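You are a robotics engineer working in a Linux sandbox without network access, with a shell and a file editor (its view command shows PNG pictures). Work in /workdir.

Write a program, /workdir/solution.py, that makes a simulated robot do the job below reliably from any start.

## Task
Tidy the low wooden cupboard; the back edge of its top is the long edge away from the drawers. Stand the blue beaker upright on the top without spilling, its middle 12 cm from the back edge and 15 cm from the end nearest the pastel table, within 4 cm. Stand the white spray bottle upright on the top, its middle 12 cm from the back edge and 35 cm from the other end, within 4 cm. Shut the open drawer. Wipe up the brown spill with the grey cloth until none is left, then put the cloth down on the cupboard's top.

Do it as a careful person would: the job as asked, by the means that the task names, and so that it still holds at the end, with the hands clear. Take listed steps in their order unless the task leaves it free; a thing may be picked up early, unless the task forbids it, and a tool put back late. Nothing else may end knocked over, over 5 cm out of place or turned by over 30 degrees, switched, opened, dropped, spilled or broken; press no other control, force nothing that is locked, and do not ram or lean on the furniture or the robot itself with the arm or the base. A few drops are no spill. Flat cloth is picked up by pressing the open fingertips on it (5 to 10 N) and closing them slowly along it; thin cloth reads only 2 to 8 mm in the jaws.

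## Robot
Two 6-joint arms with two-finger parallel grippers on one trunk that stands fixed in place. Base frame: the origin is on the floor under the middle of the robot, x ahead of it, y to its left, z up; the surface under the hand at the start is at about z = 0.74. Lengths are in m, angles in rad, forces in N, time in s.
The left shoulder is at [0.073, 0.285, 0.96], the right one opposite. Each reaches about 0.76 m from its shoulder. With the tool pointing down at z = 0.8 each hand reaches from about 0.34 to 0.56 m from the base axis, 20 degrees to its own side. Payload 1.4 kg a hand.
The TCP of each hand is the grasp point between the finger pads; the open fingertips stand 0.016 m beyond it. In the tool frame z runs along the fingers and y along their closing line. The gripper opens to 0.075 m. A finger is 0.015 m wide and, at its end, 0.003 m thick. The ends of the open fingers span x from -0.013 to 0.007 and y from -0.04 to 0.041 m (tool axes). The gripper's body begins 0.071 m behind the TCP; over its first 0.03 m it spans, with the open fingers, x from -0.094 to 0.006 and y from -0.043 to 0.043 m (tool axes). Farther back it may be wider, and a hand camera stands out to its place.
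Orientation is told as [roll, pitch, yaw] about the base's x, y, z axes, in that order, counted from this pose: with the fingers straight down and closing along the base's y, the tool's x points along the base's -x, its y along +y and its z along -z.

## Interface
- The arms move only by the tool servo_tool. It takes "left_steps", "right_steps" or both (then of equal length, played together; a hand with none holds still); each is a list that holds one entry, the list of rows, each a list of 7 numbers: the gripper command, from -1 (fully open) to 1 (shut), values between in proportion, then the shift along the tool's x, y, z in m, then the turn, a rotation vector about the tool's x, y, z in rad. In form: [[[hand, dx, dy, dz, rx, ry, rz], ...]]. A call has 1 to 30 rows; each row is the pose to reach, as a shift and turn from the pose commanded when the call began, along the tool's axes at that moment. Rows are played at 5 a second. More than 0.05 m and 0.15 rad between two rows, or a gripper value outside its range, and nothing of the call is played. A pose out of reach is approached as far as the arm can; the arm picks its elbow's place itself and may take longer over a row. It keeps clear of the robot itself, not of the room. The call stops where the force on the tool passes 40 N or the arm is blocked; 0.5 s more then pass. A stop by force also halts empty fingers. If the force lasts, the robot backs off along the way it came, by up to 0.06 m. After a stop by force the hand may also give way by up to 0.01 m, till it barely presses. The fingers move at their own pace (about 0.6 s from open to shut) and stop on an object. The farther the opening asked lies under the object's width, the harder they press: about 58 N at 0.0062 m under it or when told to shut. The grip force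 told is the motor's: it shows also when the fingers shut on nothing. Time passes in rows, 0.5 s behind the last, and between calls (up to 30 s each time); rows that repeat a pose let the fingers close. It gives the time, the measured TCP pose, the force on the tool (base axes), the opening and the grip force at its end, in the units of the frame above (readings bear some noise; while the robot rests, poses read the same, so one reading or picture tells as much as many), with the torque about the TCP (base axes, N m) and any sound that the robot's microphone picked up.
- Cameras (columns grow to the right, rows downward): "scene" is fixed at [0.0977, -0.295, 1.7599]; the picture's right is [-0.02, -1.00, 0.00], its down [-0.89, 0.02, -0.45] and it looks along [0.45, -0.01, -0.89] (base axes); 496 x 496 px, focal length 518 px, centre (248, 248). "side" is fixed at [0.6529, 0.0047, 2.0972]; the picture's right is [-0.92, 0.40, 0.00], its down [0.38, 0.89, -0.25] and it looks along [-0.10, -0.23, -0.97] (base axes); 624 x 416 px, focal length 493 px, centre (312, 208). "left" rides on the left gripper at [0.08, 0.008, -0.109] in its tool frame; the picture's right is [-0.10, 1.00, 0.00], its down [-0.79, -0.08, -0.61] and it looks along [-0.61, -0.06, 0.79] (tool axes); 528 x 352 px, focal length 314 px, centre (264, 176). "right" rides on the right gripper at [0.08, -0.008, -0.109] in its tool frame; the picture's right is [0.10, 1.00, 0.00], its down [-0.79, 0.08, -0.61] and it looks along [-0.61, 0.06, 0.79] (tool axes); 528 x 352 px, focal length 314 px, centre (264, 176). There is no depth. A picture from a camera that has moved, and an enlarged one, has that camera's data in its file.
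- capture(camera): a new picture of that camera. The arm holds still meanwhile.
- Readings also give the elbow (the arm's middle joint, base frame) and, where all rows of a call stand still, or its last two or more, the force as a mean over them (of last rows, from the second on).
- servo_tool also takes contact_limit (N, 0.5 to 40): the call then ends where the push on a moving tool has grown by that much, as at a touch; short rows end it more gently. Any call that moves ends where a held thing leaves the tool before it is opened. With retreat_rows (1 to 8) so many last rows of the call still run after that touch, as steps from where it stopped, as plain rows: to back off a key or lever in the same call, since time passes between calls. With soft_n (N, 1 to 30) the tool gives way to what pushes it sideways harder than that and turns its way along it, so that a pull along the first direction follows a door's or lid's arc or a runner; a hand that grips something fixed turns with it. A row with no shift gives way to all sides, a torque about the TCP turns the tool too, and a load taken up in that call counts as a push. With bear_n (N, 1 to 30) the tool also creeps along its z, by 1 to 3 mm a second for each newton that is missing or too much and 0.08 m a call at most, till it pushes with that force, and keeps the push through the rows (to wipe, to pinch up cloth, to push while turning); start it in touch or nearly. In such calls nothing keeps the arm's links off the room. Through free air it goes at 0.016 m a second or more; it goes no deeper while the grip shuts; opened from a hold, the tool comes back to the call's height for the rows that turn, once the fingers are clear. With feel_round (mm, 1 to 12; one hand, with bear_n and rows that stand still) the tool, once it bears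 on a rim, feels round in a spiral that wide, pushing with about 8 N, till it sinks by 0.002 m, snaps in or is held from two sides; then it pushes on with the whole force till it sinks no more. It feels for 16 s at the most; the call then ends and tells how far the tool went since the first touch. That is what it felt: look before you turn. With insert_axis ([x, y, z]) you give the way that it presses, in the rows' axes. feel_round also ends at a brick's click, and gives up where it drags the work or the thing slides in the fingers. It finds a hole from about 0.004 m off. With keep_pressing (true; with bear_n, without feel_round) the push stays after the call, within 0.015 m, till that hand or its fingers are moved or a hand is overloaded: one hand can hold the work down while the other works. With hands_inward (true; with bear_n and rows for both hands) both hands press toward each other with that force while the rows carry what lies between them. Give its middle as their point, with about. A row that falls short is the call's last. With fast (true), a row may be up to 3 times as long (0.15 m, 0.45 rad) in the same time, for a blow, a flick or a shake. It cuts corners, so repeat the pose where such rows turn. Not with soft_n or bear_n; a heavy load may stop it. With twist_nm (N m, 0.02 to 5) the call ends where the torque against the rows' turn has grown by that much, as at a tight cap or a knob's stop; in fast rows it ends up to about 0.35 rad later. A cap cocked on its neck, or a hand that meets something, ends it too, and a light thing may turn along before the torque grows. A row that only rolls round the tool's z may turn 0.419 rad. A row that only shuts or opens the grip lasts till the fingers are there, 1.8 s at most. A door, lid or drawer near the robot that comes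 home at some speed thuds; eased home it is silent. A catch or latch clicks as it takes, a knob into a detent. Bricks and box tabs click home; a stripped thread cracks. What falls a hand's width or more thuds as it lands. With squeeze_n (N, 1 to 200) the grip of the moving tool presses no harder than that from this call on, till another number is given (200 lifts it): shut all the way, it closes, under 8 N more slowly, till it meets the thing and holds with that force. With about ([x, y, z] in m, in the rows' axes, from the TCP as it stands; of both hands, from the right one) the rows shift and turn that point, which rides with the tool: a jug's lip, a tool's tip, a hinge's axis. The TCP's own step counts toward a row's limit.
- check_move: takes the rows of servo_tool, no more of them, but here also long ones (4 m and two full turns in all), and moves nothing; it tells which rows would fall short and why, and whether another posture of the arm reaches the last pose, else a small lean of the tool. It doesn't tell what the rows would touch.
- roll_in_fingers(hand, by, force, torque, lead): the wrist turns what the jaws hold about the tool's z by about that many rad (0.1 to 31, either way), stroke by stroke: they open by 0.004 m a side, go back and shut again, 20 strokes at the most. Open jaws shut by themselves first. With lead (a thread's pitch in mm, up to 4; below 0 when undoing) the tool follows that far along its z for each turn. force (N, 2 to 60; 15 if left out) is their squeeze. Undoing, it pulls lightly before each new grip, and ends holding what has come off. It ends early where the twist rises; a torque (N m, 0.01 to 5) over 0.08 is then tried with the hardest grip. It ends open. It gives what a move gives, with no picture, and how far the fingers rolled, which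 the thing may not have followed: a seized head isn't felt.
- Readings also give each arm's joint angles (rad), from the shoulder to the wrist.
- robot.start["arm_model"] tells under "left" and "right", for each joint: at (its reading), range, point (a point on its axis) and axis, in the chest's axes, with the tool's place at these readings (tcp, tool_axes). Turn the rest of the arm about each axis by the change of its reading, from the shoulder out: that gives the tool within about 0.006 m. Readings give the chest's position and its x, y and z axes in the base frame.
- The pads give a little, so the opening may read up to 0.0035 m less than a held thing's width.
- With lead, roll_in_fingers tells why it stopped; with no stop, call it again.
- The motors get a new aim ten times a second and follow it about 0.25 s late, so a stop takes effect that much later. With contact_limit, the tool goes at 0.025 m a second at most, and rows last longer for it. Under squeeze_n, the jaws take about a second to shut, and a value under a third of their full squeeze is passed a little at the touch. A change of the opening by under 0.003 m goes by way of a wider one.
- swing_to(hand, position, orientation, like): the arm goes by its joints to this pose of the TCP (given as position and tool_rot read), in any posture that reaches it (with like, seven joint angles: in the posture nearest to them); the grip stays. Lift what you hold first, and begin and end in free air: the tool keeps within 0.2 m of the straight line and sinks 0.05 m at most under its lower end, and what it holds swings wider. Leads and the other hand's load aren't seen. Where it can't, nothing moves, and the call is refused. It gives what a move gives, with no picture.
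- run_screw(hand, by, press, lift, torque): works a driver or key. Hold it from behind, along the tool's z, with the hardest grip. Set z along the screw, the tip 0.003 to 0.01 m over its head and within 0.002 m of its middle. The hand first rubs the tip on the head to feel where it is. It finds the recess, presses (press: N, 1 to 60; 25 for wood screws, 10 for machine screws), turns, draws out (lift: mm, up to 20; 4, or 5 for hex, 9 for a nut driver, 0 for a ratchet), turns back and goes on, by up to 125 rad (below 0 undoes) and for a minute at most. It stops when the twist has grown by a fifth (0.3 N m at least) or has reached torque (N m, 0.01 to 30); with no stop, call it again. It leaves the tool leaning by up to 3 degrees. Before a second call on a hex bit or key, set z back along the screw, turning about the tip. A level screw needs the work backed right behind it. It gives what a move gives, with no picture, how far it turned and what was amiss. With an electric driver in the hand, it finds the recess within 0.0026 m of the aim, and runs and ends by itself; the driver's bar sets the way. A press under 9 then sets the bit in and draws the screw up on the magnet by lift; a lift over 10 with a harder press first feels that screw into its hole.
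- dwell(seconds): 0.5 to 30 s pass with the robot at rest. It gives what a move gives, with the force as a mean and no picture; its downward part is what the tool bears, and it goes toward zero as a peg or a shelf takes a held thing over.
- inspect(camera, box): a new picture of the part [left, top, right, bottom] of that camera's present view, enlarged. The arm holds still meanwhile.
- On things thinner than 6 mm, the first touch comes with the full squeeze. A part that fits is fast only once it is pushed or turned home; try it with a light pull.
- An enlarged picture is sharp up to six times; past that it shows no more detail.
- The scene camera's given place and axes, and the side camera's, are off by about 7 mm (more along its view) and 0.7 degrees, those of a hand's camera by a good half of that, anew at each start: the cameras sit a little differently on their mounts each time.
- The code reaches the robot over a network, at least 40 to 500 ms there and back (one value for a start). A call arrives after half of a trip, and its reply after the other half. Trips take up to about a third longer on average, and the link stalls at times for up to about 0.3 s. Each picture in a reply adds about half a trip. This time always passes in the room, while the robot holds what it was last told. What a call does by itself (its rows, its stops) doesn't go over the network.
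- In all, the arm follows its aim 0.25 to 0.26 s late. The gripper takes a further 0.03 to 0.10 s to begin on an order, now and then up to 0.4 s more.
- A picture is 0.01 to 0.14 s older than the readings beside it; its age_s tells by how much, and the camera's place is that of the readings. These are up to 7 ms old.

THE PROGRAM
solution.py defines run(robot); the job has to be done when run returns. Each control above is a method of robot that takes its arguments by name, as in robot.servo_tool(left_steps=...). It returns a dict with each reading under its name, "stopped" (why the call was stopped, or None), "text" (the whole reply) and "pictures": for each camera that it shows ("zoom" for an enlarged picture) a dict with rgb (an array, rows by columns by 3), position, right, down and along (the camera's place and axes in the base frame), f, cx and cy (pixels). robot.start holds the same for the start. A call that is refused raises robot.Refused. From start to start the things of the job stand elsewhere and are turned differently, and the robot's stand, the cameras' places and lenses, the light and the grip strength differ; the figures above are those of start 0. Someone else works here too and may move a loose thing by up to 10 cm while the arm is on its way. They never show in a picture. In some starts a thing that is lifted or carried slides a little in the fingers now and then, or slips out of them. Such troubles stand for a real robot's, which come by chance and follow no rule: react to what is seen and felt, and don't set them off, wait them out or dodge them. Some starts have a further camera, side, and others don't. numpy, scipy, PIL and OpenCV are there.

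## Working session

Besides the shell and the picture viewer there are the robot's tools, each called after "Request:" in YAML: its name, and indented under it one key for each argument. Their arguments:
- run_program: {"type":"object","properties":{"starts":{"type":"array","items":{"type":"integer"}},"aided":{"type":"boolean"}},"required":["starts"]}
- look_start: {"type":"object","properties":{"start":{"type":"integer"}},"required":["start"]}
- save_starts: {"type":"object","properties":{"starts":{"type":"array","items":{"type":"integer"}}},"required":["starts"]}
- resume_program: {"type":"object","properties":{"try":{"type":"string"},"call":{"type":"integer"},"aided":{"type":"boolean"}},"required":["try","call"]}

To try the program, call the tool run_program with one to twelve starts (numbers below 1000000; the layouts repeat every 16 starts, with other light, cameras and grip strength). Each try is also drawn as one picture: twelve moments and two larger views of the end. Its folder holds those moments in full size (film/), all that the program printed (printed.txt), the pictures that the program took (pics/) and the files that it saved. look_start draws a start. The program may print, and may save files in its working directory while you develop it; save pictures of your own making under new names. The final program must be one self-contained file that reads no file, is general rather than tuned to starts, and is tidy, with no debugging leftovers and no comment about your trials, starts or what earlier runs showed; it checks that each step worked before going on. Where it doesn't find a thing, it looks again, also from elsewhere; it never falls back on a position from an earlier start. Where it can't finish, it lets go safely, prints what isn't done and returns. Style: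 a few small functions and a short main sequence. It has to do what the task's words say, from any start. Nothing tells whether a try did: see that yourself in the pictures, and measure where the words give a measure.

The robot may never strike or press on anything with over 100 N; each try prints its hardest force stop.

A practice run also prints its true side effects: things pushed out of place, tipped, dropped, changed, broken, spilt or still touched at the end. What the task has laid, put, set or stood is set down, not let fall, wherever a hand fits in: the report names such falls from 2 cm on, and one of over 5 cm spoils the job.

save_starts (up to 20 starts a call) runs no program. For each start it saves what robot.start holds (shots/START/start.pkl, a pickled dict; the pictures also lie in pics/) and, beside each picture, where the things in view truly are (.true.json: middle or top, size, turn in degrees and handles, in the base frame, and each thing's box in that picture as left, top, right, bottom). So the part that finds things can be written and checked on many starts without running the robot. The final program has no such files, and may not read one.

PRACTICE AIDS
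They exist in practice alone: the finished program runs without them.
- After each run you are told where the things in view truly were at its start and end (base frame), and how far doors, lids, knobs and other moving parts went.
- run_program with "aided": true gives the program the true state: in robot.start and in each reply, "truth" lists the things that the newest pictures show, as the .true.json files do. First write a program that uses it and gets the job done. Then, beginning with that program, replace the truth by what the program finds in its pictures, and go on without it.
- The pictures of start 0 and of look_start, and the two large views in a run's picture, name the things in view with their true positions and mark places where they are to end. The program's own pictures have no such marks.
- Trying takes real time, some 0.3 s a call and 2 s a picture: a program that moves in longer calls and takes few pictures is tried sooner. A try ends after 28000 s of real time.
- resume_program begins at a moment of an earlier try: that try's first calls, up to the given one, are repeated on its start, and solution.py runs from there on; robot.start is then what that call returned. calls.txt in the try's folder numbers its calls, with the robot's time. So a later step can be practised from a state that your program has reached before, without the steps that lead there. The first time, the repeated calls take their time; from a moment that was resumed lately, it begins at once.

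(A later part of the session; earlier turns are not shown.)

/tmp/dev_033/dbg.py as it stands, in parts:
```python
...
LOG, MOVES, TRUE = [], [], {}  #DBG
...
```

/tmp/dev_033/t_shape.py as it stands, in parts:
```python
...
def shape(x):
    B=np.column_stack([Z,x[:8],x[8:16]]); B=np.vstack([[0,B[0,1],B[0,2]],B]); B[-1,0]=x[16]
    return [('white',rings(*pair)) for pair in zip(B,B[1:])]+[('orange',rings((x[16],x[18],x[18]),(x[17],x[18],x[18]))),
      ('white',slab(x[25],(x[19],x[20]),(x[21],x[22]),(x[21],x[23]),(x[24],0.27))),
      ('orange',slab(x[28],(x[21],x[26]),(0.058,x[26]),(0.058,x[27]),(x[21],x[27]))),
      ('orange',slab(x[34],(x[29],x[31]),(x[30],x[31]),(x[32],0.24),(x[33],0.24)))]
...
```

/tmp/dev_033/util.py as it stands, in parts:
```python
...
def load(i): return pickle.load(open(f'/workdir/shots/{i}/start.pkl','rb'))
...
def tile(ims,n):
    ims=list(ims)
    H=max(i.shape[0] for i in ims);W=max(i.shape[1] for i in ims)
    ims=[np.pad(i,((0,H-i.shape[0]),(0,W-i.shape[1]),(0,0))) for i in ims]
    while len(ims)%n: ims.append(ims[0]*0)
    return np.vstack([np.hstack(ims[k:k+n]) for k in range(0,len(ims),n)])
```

```bash
cd /workdir; cut -c1-260 runs/043_start169/trace.txt | sed -n 60,175p
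```

```text
spot bottle 0.3 [-0.3886  0.123  -0.    ]
spot sponge 0.55 [ 0.1519 -0.0342  0.    ]
plan bottle left 0.0565 [0.8734 0.5226 0.001  1.5612 0.0192 0.1364] turn 353 room [0.0397] elbow [2.   1.94 1.8  1.81 2.1  2.16 2.15 2.38]
plan bottle right -1.3073 [0.5696 0.0047 0.0005 1.6318 0.02   0.143 ] turn 350 room [-1.2] elbow [0.24 0.24 0.24 0.24 0.24 0.24 0.24 0.24]
    l 25 t 109.9 [0.3594, 0.6654, 0.8901] err [-3.  1.  3.] F [-0.2, 0.2, 2.7] gap 0.075 q [ 0.53  0.8   2.02 -1.26  1.43  0.02] lag [   6.   11.   18. -126.  -16.   92.]   
PIC 12 scene []
spot bottle 0.28 [-0.3887  0.1229  0.    ]
PIC 13 left []
sight bottle 0.35 [0.0024 0.0117 0.0023] [-2.   0.9 -1.7] 
plan bottle left 0.0609 [0.8856 0.5087 0.0011 1.5728 0.0194 0.1353] turn 354 room [0.0367] elbow [1.93 1.87 1.73 1.74 2.04 2.12 2.11 2.34]
    l 1 t 120.9 [0.3602, 0.6766, 0.8866] err [-7. -0.  1.] F [-3.3, -2.0, 2.5] gap 0.075 q [ 0.55  0.84  1.96 -1.28  1.43  0.05] lag [  7.  -5.  31. -61. -12.  38.]   
    l 4 t 122.4 [0.3352, 0.7313, 0.8859] err [-8. -0. -0.] F [-4.9, -4.3, 3.4] gap 0.075 q [ 0.68  0.87  1.89 -1.24  1.31  0.05] lag [  8.   3.  25. -65.  -5.  42.]   
    l 1 t 123.3 [0.34, 0.733, 0.8868] err [-3.  1.  1.] F [-1.7, -2.9, 1.1] gap 0.075 q [ 0.68  0.87  1.87 -1.19  1.31  0.02] lag [ 11.   5.  23. -69.  -7.  50.]   
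    l 1 t 124.3 [0.3424, 0.7331, 0.8854] err [-0.  1. -1.] F [0.2, 1.2, -2.1] gap 0.075 q [ 0.68  0.87  1.86 -1.16  1.31 -0.  ] lag [ 13.   5.  18. -54.  -7.  37.]   
PIC 14 scene []
spot bottle 0.27 [-0.3885  0.1229 -0.    ]
PIC 15 left []
sight bottle 0.31 [-0.0015  0.0032  0.0053] [-1.2  1.8 -2.8] 
plan bottle left 0.0616 [0.879  0.4557 0.0002 1.5741 0.0195 0.1352] turn 353 room [0.0363] elbow [1.93 1.87 1.73 1.73 2.05 2.13 2.13 2.37]
    l 1 t 135.9 [0.3406, 0.734, 0.8841] err [-0. -1. -7.] F [-1.1, 0.2, -2.4] gap 0.075 q [ 0.68  0.87  1.86 -1.14  1.31 -0.  ] lag [  9.  17.  17. -45.  -1.  33.]   
    l 1 t 136.8 [0.3425, 0.7354, 0.8883] err [ 1.  0. -3.] F [2.0, 0.0, -3.3] gap 0.075 q [ 0.68  0.87  1.86 -1.17  1.3   0.02] lag [  8.  26.  13. -55.  -5.  43.]   
    l 1 t 137.7 [0.3421, 0.7353, 0.891] err [ 1.  0. -0.] F [0.3, -0.1, -1.4] gap 0.075 q [ 0.68  0.86  1.86 -1.17  1.3   0.01] lag [  8.  28.  10. -60.  -5.  43.]   
    l 7 t 139.8 [0.3118, 0.8036, 0.9043] err [ 1. -0. 13.] F [-4.7, -5.4, 3.6] gap 0.075 q [ 0.83  0.89  1.73 -1.08  1.15  0.  ] lag [  6.  -3.  17. -52.   1.  36.]   
    l 1 t 140.7 [0.3119, 0.804, 0.8949] err [1. 0. 3.] F [-1.1, -1.1, 1.3] gap 0.075 q [ 0.84  0.91  1.73 -1.07  1.14 -0.  ] lag [  7.  -8.  19. -44.  -6.  28.]   
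    l 1 t 141.6 [0.3106, 0.8037, 0.8892] err [-0. -0. -2.] F [-2.4, -2.0, 2.3] gap 0.075 q [ 0.84  0.92  1.72 -1.07  1.15  0.01] lag [  8.  -2.  17. -39.  -6.  29.]   
PIC 16 left []
    l 1 t 143.6 [0.3095, 0.8036, 0.8895] err [-2. -0. -2.] F [-2.8, -4.1, 2.9] gap 0.044 q [ 0.84  0.92  1.72 -1.08  1.15  0.01] lag [  8.  -0.  16. -43.   0.  32.]   
    l 16 t 147.6 [0.308, 0.8022, 0.8898] err [-3. -2. -2.] F [-4.0, -5.5, 4.2] gap 0.044 q [ 0.84  0.91  1.73 -1.05  1.16  0.01] lag [  8. -13.  21. -15.   3.  31.]   
    l 1 t 148.5 [0.308, 0.8022, 0.8899] err [-3. -2. -2.] F [-3.2, -4.8, 3.3] gap 0.044 q [ 0.84  0.91  1.73 -1.05  1.16  0.01] lag [  8. -13.  21. -15.   3.  31.]   
    l 30 t 155.4 [0.511, 0.5869, 0.885] err [-4.  0. -7.] F [-4.6, -1.9, 5.6] gap 0.044 q [ 0.38  0.74  2.13 -1.26  0.66 -0.01] lag [ 10. -13.  25.  -7.  -2.  17.]   
PIC 17 left []
    l 1 t 156.6 [0.5105, 0.5874, 0.8847] err [-1.  1. -0.] F [-5.2, -2.4, 4.2] gap 0.044 q [ 0.38  0.74  2.13 -1.28  0.67 -0.01] lag [  7.  -2.  20. -56.  -2.  27.]   
    l 1 t 157.7 [0.5095, 0.588, 0.882] err [-2.  1. -3.] F [0.3, -1.1, 0.0] gap 0.0681 q [ 0.38  0.74  2.13 -1.26  0.67 -0.02] lag [  9.  -2.  20. -40.  -2.  22.]   
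    l 6 t 159.6 [0.4727, 0.5286, 0.8673] err [ -2.   1. -17.] F [2.8, 2.0, -3.0] gap 0.0681 q [ 0.26  0.67  2.36 -1.37  0.79 -0.04] lag [ 12.  28.   8. -23.  -8.  20.]   
    l 20 t 164.3 [0.2906, 0.1993, 1.1463] err [-3. -2. -1.] F [1.4, 2.0, -2.7] gap 0.0749 q [-0.44 -0.78  2.03  0.73  0.04 -0.01] lag [-38. -27.  28. -20.  40.  -9.]   
PIC 18 scene []
spot bottle 0.28 [-0.1019  0.1049 -0.    ]
OFF bottle [-0.0019 -0.0101 -0.    ]
STEP shut the drawer
PIC 19 scene []
drawer edge 0.31572223 0.10200000000000001
PIC 20 scene []
spot beaker 0.2 [ 0.3035  0.1077 -0.    ]
spot bottle 0.29 [-0.1019  0.1051  0.    ]
spot sponge 0.55 [ 0.152  -0.0343  0.    ]
plan push left 0.0166 [-0.36    0.46   -0.3975  0.1225 -2.0302 -0.4022  0.9169 -2.1918] hard [ 372.  682.  952. 1314.] elbow [2.12 1.96 1.76 1.51] slack [0.04 0.1  0.17 0.11] bend [0.37 0.33 0.28 0.22] trunk [0.021] room [0.059, 0.027, 0.026, 0.026]
plan push left 0.0279 [ 0.0987  0.4487 -0.1021  0.5506  1.5858 -0.0658  0.9532  1.573 ] hard [412. 564. 715. 846.] elbow [1.3  1.29 1.26 1.21] slack [0.27 0.22 0.17 0.1 ] bend [0.35 0.3  0.26 0.22] trunk [0.021] room [0.077, 0.031, 0.034, 0.032]
plan push right -3.7731 [-0.3593  0.42   -0.6967  1.3292 -2.4367 -0.6794  1.4862 -2.4636] hard [ 615.  705.  829. 1021.] elbow [0.24 0.24 0.24 0.24] slack [-0.2 -0.2 -0.2 -0.2] bend [0.18 0.17 0.16 0.15] trunk [-1.2] room [-1.2, -1.2, -1.2, -1.2]
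plan push right -0.0587 [ 0.2509  0.46    0.3943  0.931  -1.0637  0.3525  0.8214 -1.0929] hard [1523. 2540. 4571. 9012.] elbow [1.67 1.45 1.19 0.78] slack [0.14 0.17 0.14 0.02] bend [0.52 0.56 0.58 0.59] trunk [0.018] room [0.093, 0.039, 0.039, 0.022]
    l 28 t 198.4 [0.2779, 0.0759, 0.4742] err [-3. -2.  7.] F [-0.6, 2.4, 5.3] gap 0.0001 q [-1.05  1.7   1.33  0.22  0.53 -0.18] lag [ -7. -32.  34.   0. -12.  -8.]   
    l 1 t 199.3 [0.2781, 0.0755, 0.4741] err [-3. -3.  7.] F [0.6, 0.6, 1.8] gap 0.0001 q [-1.05  1.7   1.33  0.21  0.53 -0.18] lag [ -7. -32.  34.  -2. -12.  -8.]   
    l 1 t 200.2 [0.2796, 0.0786, 0.4677] err [-2.  0.  1.] F [-0.8, 0.3, 1.0] gap 0.0001 q [-1.05  1.72  1.31  0.21  0.54 -0.18] lag [-10. -30.  35.  -5.  -8. -11.]   
    l 2 t 201.3 [0.2873, 0.085, 0.4669] err [-2. -1.  0.] F [-1.3, 3.0, 5.7] gap 0.0001 q [-1.03  1.74  1.3   0.2   0.57 -0.16] lag [-13. -27.  30.  -4. -11.  -7.]   
    l 2 t 202.4 [0.2963, 0.0925, 0.4673] err [-1. -2.  1.] F [-0.2, -2.2, -1.3] gap 0.0001 q [-1.01  1.74  1.31  0.18  0.6  -0.15] lag [-11. -33.  35.  -6. -14. -10.]   
    l 2 t 203.5 [0.305, 0.0999, 0.4669] err [-1. -3.  1.] F [-0.9, -1.9, 1.1] gap 0.0001 q [-0.98  1.75  1.31  0.16  0.63 -0.13] lag [ -9. -32.  36. -12. -15.  -7.]   
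    l 2 t 204.6 [0.3129, 0.1082, 0.467] err [-1. -3.  1.] F [0.1, -0.8, -0.4] gap 0.0001 q [-0.96  1.76  1.3   0.15  0.66 -0.11] lag [-12. -32.  32.  -5. -13. -13.]   
    l 2 t 205.7 [0.3174, 0.1127, 0.466] err [-4. -7.  0.] F [-2.2, -4.0, -0.3] gap 0.0001 q [-0.96  1.77  1.3   0.13  0.68 -0.09] lag [-24. -35.  36.  -3. -27. -15.]   
    l 1 t 206.6 [0.3181, 0.1129, 0.4642] err [ -9. -12.  -1.] F [-5.5, -1.7, 5.4] gap 0.0001 q [-0.95  1.77  1.29  0.13  0.68 -0.08] lag [-35. -36.  31.   6. -48. -21.]   
    l 2 t 207.7 [0.3186, 0.1133, 0.4643] err [ -9. -12.  -1.] F [-7.4, -5.6, 1.9] gap 0.0001 q [-0.95  1.78  1.28  0.14  0.68 -0.08] lag [-44. -35.  21.   8. -85. -31.]   
    l 2 t 208.8 [0.3185, 0.1145, 0.4642] err [ -9. -11.  -1.] F [-10.1, -6.8, 4.5] gap 0.0001 q [-0.95  1.78  1.29  0.13  0.68 -0.09] lag [ -56.  -37.   24.   -6. -120.  -43.]   
    l 2 t 209.8 [0.319, 0.115, 0.4642] err [ -8. -10.  -1.] F [-10.7, -10.9, 2.5] gap 0.0001 q [-0.95  1.78  1.29  0.13  0.68 -0.09] lag [ -67.  -40.   20.  -15. -156.  -53.]   
    l 2 t 210.9 [0.3206, 0.1172, 0.4644] err [-7. -8. -1.] F [-12.8, -12.3, 3.2] gap 0.0001 q [-0.94  1.78  1.29  0.13  0.69 -0.08] lag [ -72.  -43.   17.  -24. -190.  -57.]   
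    l 2 t 212.1 [0.3258, 0.1229, 0.4642] err [-4. -5. -1.] F [-10.8, -12.1, 0.1] gap 0.0001 q [-0.93  1.78  1.28  0.13  0.71 -0.07] lag [ -77.  -41.   12.  -31. -213.  -67.]   
    l 1 t 213.0 [0.3313, 0.1283, 0.4641] err [-4. -5. -1.] F [-10.0, -12.0, 0.6] gap 0.0001 q [-0.91  1.78  1.29  0.1   0.72 -0.06] lag [ -71.  -47.   24.  -33. -223.  -65.]   
    l 1 t 213.8 [0.3361, 0.1334, 0.4636] err [-4. -5. -1.] F [-12.3, -11.0, 3.3] gap 0.0001 q [-0.89  1.8   1.27  0.1   0.74 -0.05] lag [ -74.  -40.   14.  -14. -214.  -75.]   
    l 1 t 214.8 [0.3415, 0.1389, 0.4633] err [-4. -5. -1.] F [-12.0, -9.4, 4.2] gap 0.0001 q [-0.88  1.81  1.28  0.08  0.76 -0.03] lag [ -75.  -40.   22.  -17. -208.  -69.]   
    l 1 t 215.7 [0.3486, 0.1449, 0.4629] err [-3. -5. -2.] F [-10.5, -10.9, 3.2] gap 0.0001 q [-0.86  1.81  1.28  0.05  0.77  0.  ] lag [ -66.  -43.   28.  -22. -215.  -59.]   
    l 1 t 216.5 [0.354, 0.1507, 0.4624] err [-3. -4. -2.] F [-13.0, -8.8, 2.1] gap 0.0001 q [-0.84  1.83  1.27  0.03  0.8   0.02] lag [ -72.  -35.   28.  -20. -199.  -61.]   
    l 1 t 217.4 [0.3595, 0.1554, 0.4621] err [-2. -5. -2.] F [-9.9, -11.0, 1.3] gap 0.0001 q [-0.83  1.83  1.27  0.    0.81  0.04] lag [ -69.  -42.   35.  -21. -207.  -55.]   
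    l 1 t 218.3 [0.3645, 0.1605, 0.4619] err [-3. -5. -2.] F [-13.1, -9.1, 7.5] gap 0.0001 q [-0.81  1.84  1.26 -0.01  0.83  0.06] lag [ -71.  -37.   32.   -7. -200.  -63.]   
    l 1 t 219.2 [0.3703, 0.1664, 0.4614] err [-2. -5. -2.] F [-12.6, -11.2, 5.5] gap 0.0001 q [-0.79  1.85  1.26 -0.05  0.85  0.09] lag [ -69.  -38.   43.  -19. -194.  -56.]   
    l 1 t 220.1 [0.376, 0.1719, 0.4611] err [-2. -5. -2.] F [-11.4, -8.3, 5.3] gap 0.0001 q [-0.78  1.86  1.24 -0.06  0.87  0.11] lag [ -69.  -34.   35.    0. -187.  -63.]   
    l 1 t 221.0 [0.3825, 0.1781, 0.4605] err [-1. -4. -3.] F [-11.0, -9.6, 3.3] gap 0.0001 q [-0.76  1.87  1.24 -0.1   0.89  0.14] lag [ -65.  -32.   42.  -10. -181.  -53.]   
    l 2 t 222.1 [0.3895, 0.185, 0.4603] err [-2. -5. -2.] F [-13.1, -9.7, 6.1] gap 0.0001 q [-0.74  1.89  1.22 -0.12  0.92  0.18] lag [ -71.  -28.   37.   10. -169.  -61.]   ['heard: click']
    l 2 t 223.5 [0.3858, 0.1842, 0.4591] err [-4. -1. -1.] F [-0.6, -3.4, -1.1] gap 0.0001 q [-0.74  1.89  1.23 -0.13  0.91  0.17] lag [-11. -28.  42. -12. -16. -12.]   
    l 8 t 225.8 [0.2785, 0.0879, 0.4632] err [-3. 10. -4.] F [1.7, -2.6, -5.7] gap 0.0001 q [-1.04  1.74  1.32  0.2   0.56 -0.18] lag [ -3. -14.  44. -19.   3.  -4.]   
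    l 30 t 233.1 [0.3191, 0.0774, 1.1229] err [ 82. -41. -24.] F [3.5, -1.8, 3.9] gap 0.075 q [-0.76 -0.37  1.85  0.65  0.1   0.01] lag [ 12.  10.  -3. -23. -10.   2.]   
    l 3 t 234.4 [0.2406, 0.1181, 1.1524] err [4. 0. 5.] F [2.0, 0.9, 3.5] gap 0.075 q [-0.77 -0.75  2.    0.73 -0.03  0.  ] lag [ 27.  -2.  -2. -20. -28.   5.]   
PIC 21 scene []
drawer edge 0.061462753 0.062
STEP wipe up the spill and put the cloth down
PIC 22 scene []
PIC 23 scene []
spot beaker 0.2 [0.3037 0.1078 0.    ]
spot bottle 0.28 [-0.1019  0.1049 -0.    ]
spot sponge 0.55 [ 0.1519 -0.0343  0.    ]
PIC 24 scene []
cloth 0.112500004 [-0.282  -0.0825  0.    ]
plan wipe left 0.0148 [ 0.      2.9314 -0.0236  0.1642  0.2141  0.1081] trunk [0.049 0.049 0.035 0.124 0.157 0.107] slack [0.9  0.9  0.64 0.99 0.79 0.96] elbow [2.05 2.05 2.31 1.93 1.49 1.86]
plan wipe right -3.7521 [0.     1.5298 0.0075 0.2504 0.006  0.2513] trunk [-1.2 -1.2 -1.2 -1.2 -1.2 -1.2] slack [-0.2 -0.2 -0.2 -0.2 -0.2 -0.2] elbow [0.24 0.24 0.24 0.24 0.24 0.24]
PIC 25 scene []
    l 22 t 256.5 [0.2331, 0.5789, 0.8351] err [-6.  1.  3.] F [-1.0, -2.1, 1.0] gap 0.075 q [1.   0.37 1.97 0.64 0.02 0.04] lag [  7. -13.   3.  12.  20.  13.]   
PIC 26 scene []
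bare 0.0
    l 2 t 257.9 [0.235, 0.5836, 0.8028] err [-4.  6.  6.] F [0.5, -0.6, 1.3] gap 0.075 q [1.   0.44 2.01 0.51 0.02 0.04] lag [  8. -15.  -8.  13.  20.  16.]   
    l 1 t 258.9 [0.2373, 0.5801, 0.7978] err [-2.  2.  1.] F [-0.2, -2.9, 1.9] gap 0.075 q [ 1.    0.45  2.02  0.5  -0.    0.03] lag [ 13. -15.  -7.  10.  18.  21.]   
    l 2 t 259.9 [0.2374, 0.5802, 0.7855] err [-2.  2.  0.] F [0.1, 1.0, 2.0] gap 0.075 q [ 1.    0.48  2.03  0.46 -0.    0.03] lag [ 13. -15.  -7.   9.  18.  21.]   
    l 2 t 261.0 [0.2374, 0.5807, 0.774] err [-2.  3.  1.] F [1.0, 0.9, 1.2] gap 0.075 q [ 1.    0.52  2.04  0.41 -0.    0.03] lag [ 13. -13.  -7.   8.  18.  21.]   
    l 2 t 262.1 [0.2369, 0.5806, 0.7629] err [-2.  3.  1.] F [0.1, 0.2, 2.4] gap 0.075 q [ 1.    0.55  2.05  0.38 -0.    0.03] lag [ 14. -14.  -6.  10.  18.  21.]   
    l 2 t 263.2 [0.237, 0.5805, 0.761] err [-2.  2. 11.] F [-0.7, 0.3, 9.5] gap 0.075 q [ 1.    0.55  2.06  0.37 -0.    0.03] lag [ 14. -44.  -9.  42.  18.  22.]   
    l 2 t 264.3 [0.2368, 0.5804, 0.7603] err [-2.  2. 14.] F [-2.7, -3.9, 14.8] gap 0.075 q [ 1.    0.56  2.05  0.37 -0.    0.03] lag [ 14. -60. -25.  63.  18.  21.]   
    l 29 t 276.0 [0.237, 0.5807, 0.7619] err [-2.  3.  2.] F [-0.2, -0.4, 1.8] gap 0.0063 q [ 1.    0.55  2.05  0.38 -0.    0.03] lag [ 14. -14. -10.  17.  18.  17.]   
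    l 1 t 276.9 [0.2374, 0.5804, 0.7618] err [-2.  2.  2.] F [-0.5, -1.1, 4.1] gap 0.0063 q [ 1.    0.55  2.05  0.38 -0.    0.03] lag [ 13. -14. -10.  17.  18.  17.]   
    l 14 t 280.4 [0.3066, 0.3661, 0.8027] err [-7. -0. -7.] F [-0.9, 1.5, -1.2] gap 0.0043 q [ 0.28  0.27  2.27  0.51  0.01 -0.13] lag [17.  6. 11. -3. 12.  1.]   
    l 1 t 281.3 [0.3094, 0.366, 0.7914] err [-4. -0. -4.] F [-0.2, 0.1, 1.1] gap 0.0042 q [ 0.27  0.3   2.28  0.46  0.01 -0.13] lag [13. -2.  2.  7. 13.  3.]   
    l 3 t 282.6 [0.3095, 0.3665, 0.7732] err [-4.  0. -3.] F [1.2, 0.6, 1.8] gap 0.0045 q [ 0.27  0.36  2.31  0.38  0.01 -0.13] lag [13. -5.  1.  9. 13.  3.]   
    l 2 t 283.7 [0.3131, 0.3676, 0.7636] err [-0.  1.  3.] F [-0.5, 0.9, 9.2] gap 0.0043 q [ 0.28  0.39  2.31  0.33  0.01 -0.13] lag [ 15. -24.  -6.  20.  15.   3.]   
    l 2 t 284.8 [0.3131, 0.3685, 0.7617] err [-0.  2. 13.] F [-2.0, -1.3, 20.8] gap 0.0043 q [ 0.28  0.4   2.31  0.32  0.01 -0.13] lag [ 17. -59. -13.  61.  15.   5.]   
    l 7 t 286.9 [0.3736, 0.2976, 0.762] err [-29.  19.   0.] F [-8.0, 5.0, 13.2] gap 0.0048 q [-0.02  0.61  1.96  0.57  0.12 -0.4 ] lag [ 27. -41.  25. 127. 114.  33.]   
    l 2 t 288.0 [0.3976, 0.2786, 0.7624] err [-35.  20.   1.] F [-8.0, 4.5, 12.2] gap 0.0048 q [-0.06  0.69  1.81  0.66  0.12 -0.45] lag [ 24. -45.  31. 154.  95.  36.]   
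    l 3 t 289.3 [0.3973, 0.2868, 0.7627] err [-24. -10.   1.] F [1.2, -4.2, 11.5] gap 0.0048 q [ 0.    0.66  1.85  0.61  0.01 -0.38] lag [-14. -34.   7. 132. -38.  -4.]   
    l 2 t 290.4 [0.4082, 0.2931, 0.7628] err [-37. -14.   1.] F [-11.6, -2.5, 12.9] gap 0.0048 q [ 0.03  0.73  1.74  0.69 -0.   -0.36] lag [-13. -42.  33. 162. -41.  -6.]   
    l 8 t 292.7 [0.3501, 0.3819, 0.7627] err [19. -3.  1.] F [6.8, -2.2, 6.1] gap 0.0048 q [ 0.31  0.46  2.21  0.3  -0.03 -0.09] lag [ -3. -35. -22. -61. -57.  -8.]   
    l 2 t 293.8 [0.3334, 0.3869, 0.7625] err [20. -1.  1.] F [5.6, -1.0, 7.7] gap 0.0048 q [ 0.34  0.42  2.28  0.27 -0.03 -0.06] lag [ -1. -32. -33. -85. -38.  -2.]   
    l 4 t 295.3 [0.3393, 0.3895, 0.7626] err [-11. -14.   1.] F [-7.4, -7.0, 12.3] gap 0.0048 q [ 0.34  0.51  2.12  0.44 -0.04 -0.05] lag [ -5. -37.  15.  96. -40.   1.]   
    l 1 t 296.2 [0.3412, 0.3934, 0.7629] err [-19. -24.   1.] F [-6.1, -7.7, 13.5] gap 0.0048 q [ 0.36  0.55  2.06  0.5  -0.05 -0.03] lag [-16. -40.  26. 124. -56. -12.]   
```

```bash
cd /workdir; cut -c1-200 runs/043_start169/trace.txt | sed -n 175,300p; ls runs/043_start169 runs/043_start169/film; cat dev/sh.py
```

```text
    l 1 t 296.2 [0.3412, 0.3934, 0.7629] err [-19. -24.   1.] F [-6.1, -7.7, 13.5] gap 0.0048 q [ 0.36  0.55  2.06  0.5  -0.05 -0.03] lag [-16. -40.  26. 124. -56. -12.]   
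    l 7 t 298.3 [0.4168, 0.3287, 0.7621] err [-23.  13.   0.] F [-9.3, 4.2, 11.6] gap 0.0048 q [ 0.08  0.71  1.76  0.63  0.08 -0.3 ] lag [ 31. -45.  21. 104.  75.  39.]   
    l 2 t 299.4 [0.4356, 0.3145, 0.7623] err [-27.  12.   1.] F [-7.6, 3.6, 12.1] gap 0.0048 q [ 0.04  0.78  1.64  0.71  0.08 -0.34] lag [ 26. -45.  24. 127.  66.  37.]   
    l 3 t 300.7 [0.4351, 0.3221, 0.7626] err [-23. -12.   1.] F [-0.6, -4.6, 11.8] gap 0.0048 q [ 0.09  0.78  1.64  0.7   0.   -0.29] lag [-13. -39.  10. 129. -34.   0.]   
    l 2 t 301.8 [0.4507, 0.3323, 0.7631] err [-30. -14.   1.] F [-8.7, -3.7, 11.3] gap 0.0048 q [ 0.12  0.85  1.5   0.79 -0.01 -0.27] lag [ -9. -47.  27. 148. -34.   3.]   
    l 8 t 304.1 [0.388, 0.4194, 0.7628] err [20. -3.  1.] F [5.2, -1.6, 4.5] gap 0.0048 q [ 0.37  0.59  1.98  0.4  -0.04 -0.02] lag [-10. -35. -27. -56. -56.  -5.]   
    l 2 t 305.2 [0.3689, 0.4248, 0.7629] err [21. -0.  1.] F [7.7, 0.1, 6.1] gap 0.0048 q [ 0.4   0.54  2.06  0.36 -0.04  0.01] lag [ -4. -35. -32. -85. -38.  -3.]   
    l 4 t 306.7 [0.3748, 0.427, 0.763] err [-12. -14.   1.] F [-7.0, -5.9, 11.9] gap 0.0048 q [ 0.4   0.65  1.87  0.56 -0.04  0.01] lag [ -2. -35.   6. 114. -33.   3.]   
    l 1 t 307.6 [0.3791, 0.434, 0.7629] err [-19. -21.   1.] F [-6.8, -8.3, 11.9] gap 0.0048 q [ 0.42  0.7   1.79  0.64 -0.05  0.03] lag [ -7. -37.  12. 141. -40.  -2.]   
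    l 7 t 309.7 [0.4605, 0.3664, 0.7625] err [-16.  13.   1.] F [-3.3, 3.6, 9.4] gap 0.0048 q [ 0.16  0.85  1.5   0.73  0.07 -0.22] lag [ 33. -43.   4.  88.  79.  42.]   
    l 2 t 310.8 [0.4746, 0.3523, 0.7623] err [-17.  13.   1.] F [-11.7, 3.0, 10.7] gap 0.0048 q [ 0.13  0.89  1.42  0.77  0.07 -0.26] lag [ 32. -48.  16.  83.  75.  41.]   
    l 7 t 312.9 [0.4276, 0.2907, 0.7613] err [25. 12. -0.] F [5.8, 4.3, 9.0] gap 0.0048 q [-0.01  0.62  1.92  0.4   0.08 -0.4 ] lag [  31.  -33.  -31. -103.   72.   29.]   
    l 2 t 314.0 [0.401, 0.2749, 0.7616] err [23.  9. -0.] F [7.9, 3.4, 7.0] gap 0.0048 q [-0.06  0.55  2.05  0.35  0.08 -0.45] lag [  23.  -37.  -27. -112.   62.   19.]   
    l 3 t 315.4 [0.3961, 0.2906, 0.7621] err [11. -5.  0.] F [-1.9, -2.6, 9.0] gap 0.0048 q [ 0.01  0.56  2.04  0.39  0.02 -0.38] lag [ -7. -43. -10. -70. -32.  -9.]   
    l 1 t 316.3 [0.3928, 0.2926, 0.762] err [19. -9.  0.] F [5.7, -2.5, 8.2] gap 0.0048 q [ 0.02  0.54  2.07  0.36  0.01 -0.37] lag [ -9. -33. -32. -91. -31. -15.]   
    l 7 t 318.4 [0.4316, 0.3478, 0.763] err [-27. -23.   1.] F [-7.7, -5.1, 11.7] gap 0.0048 q [ 0.17  0.8   1.61  0.73 -0.05 -0.21] lag [-15. -39.  18. 142. -75.  -6.]   
    l 2 t 319.5 [0.4606, 0.3725, 0.7632] err [-24. -21.   1.] F [-9.3, -4.1, 11.1] gap 0.0048 q [ 0.22  0.89  1.42  0.81 -0.04 -0.17] lag [-10. -50.  30. 130. -61.   3.]   
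    l 4 t 321.0 [0.4529, 0.3745, 0.7623] err [ 13. -14.   1.] F [5.8, -4.5, 8.8] gap 0.0048 q [ 0.22  0.76  1.67  0.56 -0.04 -0.17] lag [-17. -43. -16. -57. -67. -14.]   
    l 1 t 322.0 [0.442, 0.3902, 0.7625] err [ 14. -11.   1.] F [7.4, -4.4, 6.9] gap 0.0048 q [ 0.26  0.73  1.72  0.53 -0.04 -0.13] lag [-18. -42. -17. -52. -67. -12.]   
    l 6 t 323.9 [0.3883, 0.3257, 0.7616] err [21. 12. -0.] F [6.1, 4.4, 6.9] gap 0.0044 q [ 0.09  0.52  2.1   0.33  0.06 -0.3 ] lag [  28.  -34.  -27. -102.   60.   32.]   
    l 2 t 325.0 [0.3678, 0.3107, 0.7617] err [22.  9. -0.] F [5.3, 3.1, 7.6] gap 0.0044 q [ 0.05  0.46  2.21  0.28  0.06 -0.34] lag [  23.  -34.  -27. -110.   51.   24.]   
    l 2 t 326.1 [0.3624, 0.3261, 0.7621] err [13. -5.  0.] F [0.9, -4.4, 8.0] gap 0.0044 q [ 0.12  0.47  2.19  0.31  0.   -0.27] lag [ -7. -40. -10. -73. -39.  -6.]   
    l 1 t 327.0 [0.3538, 0.3312, 0.7623] err [18. -5.  1.] F [6.3, -3.8, 7.8] gap 0.0044 q [ 0.14  0.44  2.23  0.3  -0.   -0.25] lag [ -4. -31. -33. -82. -33.  -5.]   
    l 7 t 329.1 [0.391, 0.3814, 0.7633] err [-31. -24.   2.] F [-9.3, -6.7, 11.9] gap 0.0044 q [ 0.28  0.71  1.78  0.67 -0.05 -0.1 ] lag [ -8. -40.  26. 163. -67.   0.]   
    l 2 t 330.2 [0.4262, 0.4086, 0.7634] err [-27. -21.   2.] F [-5.5, -4.5, 11.2] gap 0.0044 q [ 0.32  0.83  1.55  0.77 -0.04 -0.07] lag [ -4. -45.  24. 159. -45.   2.]   
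    l 4 t 331.7 [0.4169, 0.4123, 0.7626] err [ 13. -11.   1.] F [6.0, -3.4, 9.1] gap 0.0044 q [ 0.33  0.69  1.8   0.51 -0.05 -0.06] lag [-16. -38. -26. -39. -63. -10.]   
    l 1 t 332.6 [0.4058, 0.4255, 0.7627] err [14. -9.  1.] F [7.0, -1.8, 7.0] gap 0.0044 q [ 0.37  0.67  1.84  0.5  -0.05 -0.02] lag [-14. -33. -32. -28. -63.  -9.]   
    l 6 t 334.5 [0.3501, 0.3626, 0.7621] err [19. 14.  0.] F [4.0, 4.8, 7.6] gap 0.0044 q [ 0.21  0.44  2.25  0.27  0.05 -0.18] lag [  26.  -33.  -27. -102.   61.   31.]   
    l 2 t 335.6 [0.3323, 0.3473, 0.7616] err [20. 13. -0.] F [4.6, 5.6, 9.0] gap 0.0044 q [ 0.18  0.38  2.34  0.23  0.05 -0.22] lag [  26.  -32.  -27. -108.   53.   26.]   
    l 3 t 336.9 [0.3264, 0.362, 0.7622] err [13. -4.  0.] F [0.8, -4.9, 9.3] gap 0.0044 q [ 0.26  0.39  2.32  0.27 -0.01 -0.13] lag [ -9. -37. -12. -58. -41. -10.]   
    l 1 t 337.8 [0.3203, 0.3658, 0.7622] err [20. -5.  0.] F [6.5, -4.2, 7.9] gap 0.0044 q [ 0.29  0.37  2.36  0.23 -0.04 -0.11] lag [ -4. -33. -25. -91. -51.  -7.]   
    l 7 t 340.0 [0.3543, 0.4127, 0.7634] err [-32. -28.   2.] F [-7.6, -5.9, 11.6] gap 0.0044 q [ 0.4   0.65  1.89  0.64 -0.06  0.01] lag [ -8. -37.  25. 182. -57.   2.]   
    l 3 t 341.3 [0.3928, 0.4467, 0.7636] err [-26. -22.   2.] F [-7.7, -6.2, 11.4] gap 0.0044 q [ 0.43  0.77  1.66  0.72 -0.04  0.04] lag [ -5. -42.  22. 163. -27.   2.]   
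    l 14 t 344.8 [0.2392, 0.5747, 0.8038] err [ 0. -3. -7.] F [1.4, 0.4, -0.5] gap 0.0044 q [ 0.99  0.44  2.    0.55 -0.    0.03] lag [-1.  7. -4.  7. 18. 24.]   
    l 4 t 346.3 [0.2398, 0.5784, 0.7733] err [1. 0. 1.] F [0.7, -0.4, 1.2] gap 0.0044 q [ 0.99  0.52  2.04  0.42 -0.    0.04] lag [  2. -13. -10.  13.  18.  26.]   
    l 1 t 347.2 [0.2394, 0.5781, 0.7722] err [-0. -0. -1.] F [0.9, 1.9, 1.1] gap 0.0044 q [ 0.99  0.52  2.05  0.41 -0.    0.05] lag [  5. -12.  -1.   3.  14.  25.]   
    l 1 t 348.5 [0.239, 0.5784, 0.7718] err [-1.  0. -2.] F [-0.3, -1.0, 1.5] gap 0.0746 q [1.   0.52 2.05 0.41 0.   0.04] lag [  7. -11.  -3.   4.  18.  18.]   
    l 4 t 350.0 [0.2373, 0.5749, 0.8325] err [-2. -4. -9.] F [0.1, -0.2, -2.8] gap 0.0746 q [0.99 0.38 1.96 0.65 0.   0.04] lag [ 5. 11.  2.  0. 16. 11.]   
    l 15 t 354.1 [0.0008, 0.5466, 1.1534] err [-2. -1.  6.] F [-0.2, 1.1, -0.5] gap 0.0746 q [ 1.82 -0.76  2.    0.74 -0.02 -0.  ] lag [ 22.  -7.  -5. -10. -21.  -0.]   
PIC 27 zoom []
stains 0 
PIC 28 scene []
cloth 0.05938605 [-0.258  -0.0405  0.    ]
STEP stand the beaker at its place
PIC 29 scene []
spot beaker 0.2 [0.3035 0.1077 0.    ]
OFF beaker [ 0.0035 -0.0073  0.    ]
STEP stand the bottle at its place
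PIC 30 scene []
spot bottle 0.1 [-0.3234  0.004  -0.    ]
PIC 31 side []
aligned 0.28 [-0.2 -0.2 -0.8]
spot bottle 0.06 [0.4175 0.0485 0.    ]
    l 12 t 372.3 [0.1779, 0.4869, 1.0731] err [-0. -4. -1.] F [-1.1, -0.3, -0.9] gap 0.0746 q [ 1.02 -0.31  1.71  1.35 -0.01 -0.  ] lag [  3.  -9.  10.   3. -11.  -3.]   
PIC 32 left []
    l 11 t 375.5 [0.0056, 0.5483, 1.148] err [3. 1. 1.] F [3.3, 0.4, 3.9] gap 0.0746 q [ 1.78 -0.74  1.99  0.76  0.01 -0.  ] lag [-22.   8. -10.   7.  12.  -3.]   
aligned 0.24 [ 0.1 -0.7 -3.3]
spot bottle 0.12 [-0.2302 -0.1426 -0.    ]
    l 21 t 385.1 [0.2807, 0.2756, 1.0706] err [-2.  3. -3.] F [-2.1, 2.7, -5.7] gap 0.0746 q [-0.11 -0.31  1.72  1.34  0.    0.  ] lag [  9. -11.  23.  -8.   3.   2.]   
PIC 33 left []
    l 9 t 387.9 [0.2949, 0.2023, 1.1498] err [1. 1. 2.] F [0.8, 1.6, 1.4] gap 0.0746 q [-0.39 -0.74  1.98  0.76 -0.01  0.  ] lag [ 13.   8. -16.   7. -11.   3.]   
aligned 0.16 [-0.6 -0.  -2.6]
spot bottle 0.1 [0.3302 0.1254 0.    ]
    r 9 t 396.5 [0.2333, -0.1585, 1.0743] err [-1. -0.  0.] F [-3.0, -0.5, -3.7] gap 0.0751 q [ 0.68 -0.3   1.7   1.35  0.   -0.01] lag [ 1. -5.  3. -3.  2. -7.]   
PIC 34 right []
    r 8 t 399.1 [0.2689, -0.156, 1.1482] err [-1.  1.  1.] F [0.8, -0.7, 4.1] gap 0.0751 q [ 0.61 -0.74  1.99  0.76 -0.01  0.  ] lag [  7.   8. -12.  13.  -7.   5.]   
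aligned 0.19 [ 1.1 -1.   0.3]
spot bottle 0.17 [-0.372  -0.0614 -0.    ]
OFF bottle [-0.272  -0.1764 -0.    ]
PIC 35 scene []
spot beaker 0.2 [ 0.3035  0.1077 -0.    ]
spot bottle 0.09 [-0.3236  0.0038  0.    ]
spot sponge 0.55 [ 0.1519 -0.0343  0.    ]
plan bottle left 0.0402 [-0.5844 -0.3983  0.0035  1.5104  0.0198  0.1486] turn 37 room [0.0588] elbow [2.86 2.85 2.71 2.7  2.56 2.14 2.15 2.41]
plan bottle right -1.322 [-0.9    -0.0633  0.0019  1.7582  0.0199  0.1581] turn 33 room [-1.2] elbow [0.24 0.24 0.24 0.24 0.24 0.24 0.24 0.24]
    l 30 t 423.1 [-0.0045, 0.6398, 1.0867] err [-94.  59. 173.] F [-0.6, 1.9, 1.8] gap 0.0746 q [ 2.25 -0.2   2.48 -0.92 -1.39  0.02] lag [  4.  -7.   6. -28.   2. -18.]   
    l 7 t 425.2 [0.0895, 0.5812, 0.9123] err [ 0.  0. -2.] F [-2.5, 2.0, -1.0] gap 0.0746 q [ 2.08  0.06  2.88 -0.97 -1.44  0.4 ] lag [   0.   41.   21. -133.    3.  -71.]   
PIC 36 scene []
spot bottle 0.1 [-0.3227  0.0041 -0.    ]
PIC 37 left []
sight bottle 0.01 [-0.0412  0.0221  0.0138] [-0.6 -0.6  0.1] 
TROUBLE the bottle is not where it was
    l 17 t 436.4 [-0.0435, 0.5332, 1.1469] err [ 2.  2. -0.] F [-0.3, -0.5, -5.3] gap 0.0746 q [ 1.98 -0.74  2.    0.75  0.01 -0.  ] lag [-17.   5.  -2.  -3.  10.  -2.]   
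PIC 38 scene []
spot bottle 0.09 [-0.3236  0.004  -0.    ]
PIC 39 side []
aligned 0.28 [-0.2 -0.2 -0.8]
spot bottle 0.06 [ 0.4174  0.0485 -0.    ]
    l 13 t 452.6 [0.1763, 0.4889, 1.0734] err [-2. -2. -1.] F [-1.7, -1.8, -5.2] gap 0.0746 q [ 1.02 -0.31  1.71  1.35 -0.    0.  ] lag [ 6. -9.  9.  1. -4.  3.]   
PIC 40 left []
    l 11 t 455.8 [0.0064, 0.5473, 1.1503] err [4. 0. 3.] F [2.2, 1.1, -0.2] gap 0.0746 q [ 1.77 -0.74  1.98  0.77  0.02 -0.  ] lag [-27.   8. -21.  16.  19.  -3.]   
aligned 0.24 [ 0.3 -0.7 -3.5]
spot bottle 0.12 [-0.23   -0.1419 -0.    ]
    l 21 t 465.5 [0.2809, 0.2769, 1.0717] err [-2.  4. -2.] F [-3.2, 0.3, -5.1] gap 0.0746 q [-0.11 -0.31  1.72  1.34  0.    0.01] lag [ 16. -14.  19. -10.   0.   7.]   
PIC 41 left []
    l 8 t 468.1 [0.2942, 0.1986, 1.1474] err [ 0. -3.  0.] F [0.2, 1.0, 3.2] gap 0.0746 q [-0.42 -0.74  1.99  0.75  0.01 -0.  ] lag [-15.  10.  -9.   4.  12.  -3.]   
aligned 0.16 [-0.7 -0.  -2.4]
spot bottle 0.09 [0.3404 0.1328 0.    ]
    r 8 t 477.1 [0.2346, -0.1596, 1.0732] err [ 1. -1. -1.] F [-1.2, -2.6, -3.1] gap 0.0751 q [ 0.68 -0.31  1.71  1.34  0.    0.  ] lag [ -8. -11.  12. -11.   2.   0.]   
PIC 42 right []
    r 8 t 479.7 [0.2686, -0.1542, 1.1482] err [-1.  3.  1.] F [0.8, -1.3, 3.8] gap 0.0751 q [ 0.61 -0.74  1.99  0.76 -0.01  0.  ] lag [ 14.  10. -12.   9.  -7.   2.]   
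aligned 0.2 [ 1.1 -1.   0.6]
spot bottle 0.28 [-0.3968 -0.0245  0.    ]
OFF bottle [-0.2968 -0.1395  0.    ]
PIC 43 scene []
spot beaker 0.2 [0.3037 0.1079 0.    ]
spot bottle 0.09 [-0.3234  0.004  -0.    ]
spot sponge 0.55 [ 0.1519 -0.0343  0.    ]
plan bottle left 0.0429 [-0.6657 -0.4673  0.0013  1.5371  0.0193  0.1487] turn 31 room [0.0552] elbow [2.69 2.64 2.5  2.49 2.44 2.12 2.12 2.37]
plan bottle right -1.3205 [-0.9    -0.0608  0.      1.7539  0.02    0.1573] turn 30 room [-1.2] elbow [0.24 0.24 0.24 0.24 0.24 0.24 0.24 0.24]
    l 30 t 503.7 [0.0546, 0.6655, 0.9819] err [-38.  35.  72.] F [-0.7, 0.4, 3.3] gap 0.0746 q [ 2.05  0.13  2.52 -0.99 -1.39  0.1 ] lag [ -1.  -1.   8. -28.   6. -18.]   
    l 3 t 505.0 [0.0929, 0.6325, 0.9105] err [1. 2. 0.] F [-1.0, 1.8, -3.6] gap 0.0746 q [ 1.98  0.32  2.7  -1.25 -1.41  0.2 ] lag [ -5.  12.   1. -41.   9. -30.]   
PIC 44 scene []
spot bottle 0.09 [-0.3234  0.004   0.    ]
PIC 45 left []
sight bottle 0.01 [-0.0472  0.0173  0.0098] [-1.4 -1.9 -2.3] 
TROUBLE the bottle is not where it was
    l 17 t 516.3 [-0.044, 0.5311, 1.1438] err [ 2.  0. -4.] F [1.4, 1.1, -1.8] gap 0.0746 q [ 2.   -0.76  2.02  0.74 -0.01  0.  ] lag [  0.  -7.  18. -10. -12.   3.]   
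PIC 46 scene []
spot bottle 0.1 [-0.3179  0.0018 -0.    ]
PIC 47 side []
aligned 0.28 [-0.2 -0.2 -0.8]
spot bottle 0.06 [0.4175 0.0486 0.    ]
    l 13 t 532.9 [0.1772, 0.4908, 1.0759] err [-1.  0.  2.] F [-0.3, -0.9, -3.1] gap 0.0746 q [ 1.02 -0.3   1.69  1.36  0.   -0.  ] lag [ 6.  3. -9.  8.  0. -3.]   
PIC 48 left []
    l 11 t 536.1 [0.0042, 0.5457, 1.1481] err [ 2. -1.  1.] F [1.5, 0.5, 1.3] gap 0.0746 q [ 1.78 -0.75  1.99  0.76  0.01  0.  ] lag [-16.   0.  -9.  14.  12.   5.]   
runs/043_start169:
calls.txt
film
film.png
log.pkl
pics
printed.txt
solution.py
trace.txt

runs/043_start169/film:
00_0s.png
01_54s.png
02_110s.png
03_165s.png
04_235s.png
05_327s.png
06_437s.png
07_517s.png
08_594s.png
09_674s.png
10_754s.png
11_844s.png
"""sh.py run:idx,idx ... -> v.png"""
import sys,pickle,cv2,numpy as np
from util import tile
ims=[]
for spec in sys.argv[1:]:
    f,ks=spec.split(':'); LOG=pickle.load(open(f'/workdir/runs/{f}/log.pkl','rb'))[0]
    for k in map(int,ks.split(',')):
        im=cv2.resize(LOG[k][2]['rgb'][:,:,::-1],(396,264),interpolation=cv2.INTER_AREA); cv2.putText(im,f'{f}:{k} {LOG[k][1]}',(2,258),0,0.5,(0,255,255),1); ims.append(im)
cv2.imwrite('v.png',tile(ims,4))
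```

```bash
cd /workdir/dev; export OMP_NUM_THREADS=1; cat > sh2.py <<'E'
"""sh2.py run:idx,idx ... -> v.png (native size)"""
import sys,pickle,cv2,numpy as np
from util import tile
ims=[]
for spec in sys.argv[1:]:
    f,ks=spec.split(':'); LOG=pickle.load(open(f'/workdir/runs/{f}/log.pkl','rb'))[0]
    for k in map(int,ks.split(',')):
        im=LOG[k][2]['rgb'][:,:,::-1]; s=496/max(im.shape[:2]); im=cv2.resize(im,None,fx=s,fy=s,interpolation=cv2.INTER_AREA)
        c=np.zeros((496,496,3),np.uint8); c[:im.shape[0],:im.shape[1]]=im[:496,:496]
        cv2.putText(c,f'{f}:{k} {LOG[k][1]}',(2,490),0,0.5,(0,255,255),1); ims.append(c)
cv2.imwrite('v.png',tile(ims,3))
E
python sh2.py 043_start169:24,25,26,28,30,31; cat ../runs/043_start169/printed.txt; ls ../runs/043_start169/pics | head -50
```

```text
Trouble: the bottle is not where it was
Trouble: the bottle is not where it was
Trouble: the bottle is not where it was
Trouble: the bottle is not where it was
Trouble: the bottle is not where it was
Trouble: the bottle is not to be seen
Done: stand the beaker at its place
Not done: stand the bottle at its place
Done: shut the drawer
Done: wipe up the spill and put the cloth down
000_left.json
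000_left.png
000_right.json
000_right.png
000_scene.json
000_scene.png
000_side.json
000_side.png
004_scene.json
004_scene.png
005_scene.json
005_scene.png
006_scene.json
006_scene.png
009_scene.json
009_scene.png
010_left.json
010_left.png
016_scene.json
016_scene.png
017_left.json
017_left.png
026_left.json
026_left.png
030_left.json
030_left.png
036_scene.json
036_scene.png
037_scene.json
037_scene.png
038_scene.json
038_scene.png
041_scene.json
041_scene.png
042_left.json
042_left.png
048_scene.json
048_scene.png
049_left.json
049_left.png
057_left.json
057_left.png
064_left.json
064_left.png
070_scene.json
070_scene.png
071_scene.json
071_scene.png
072_scene.json
072_scene.png
```

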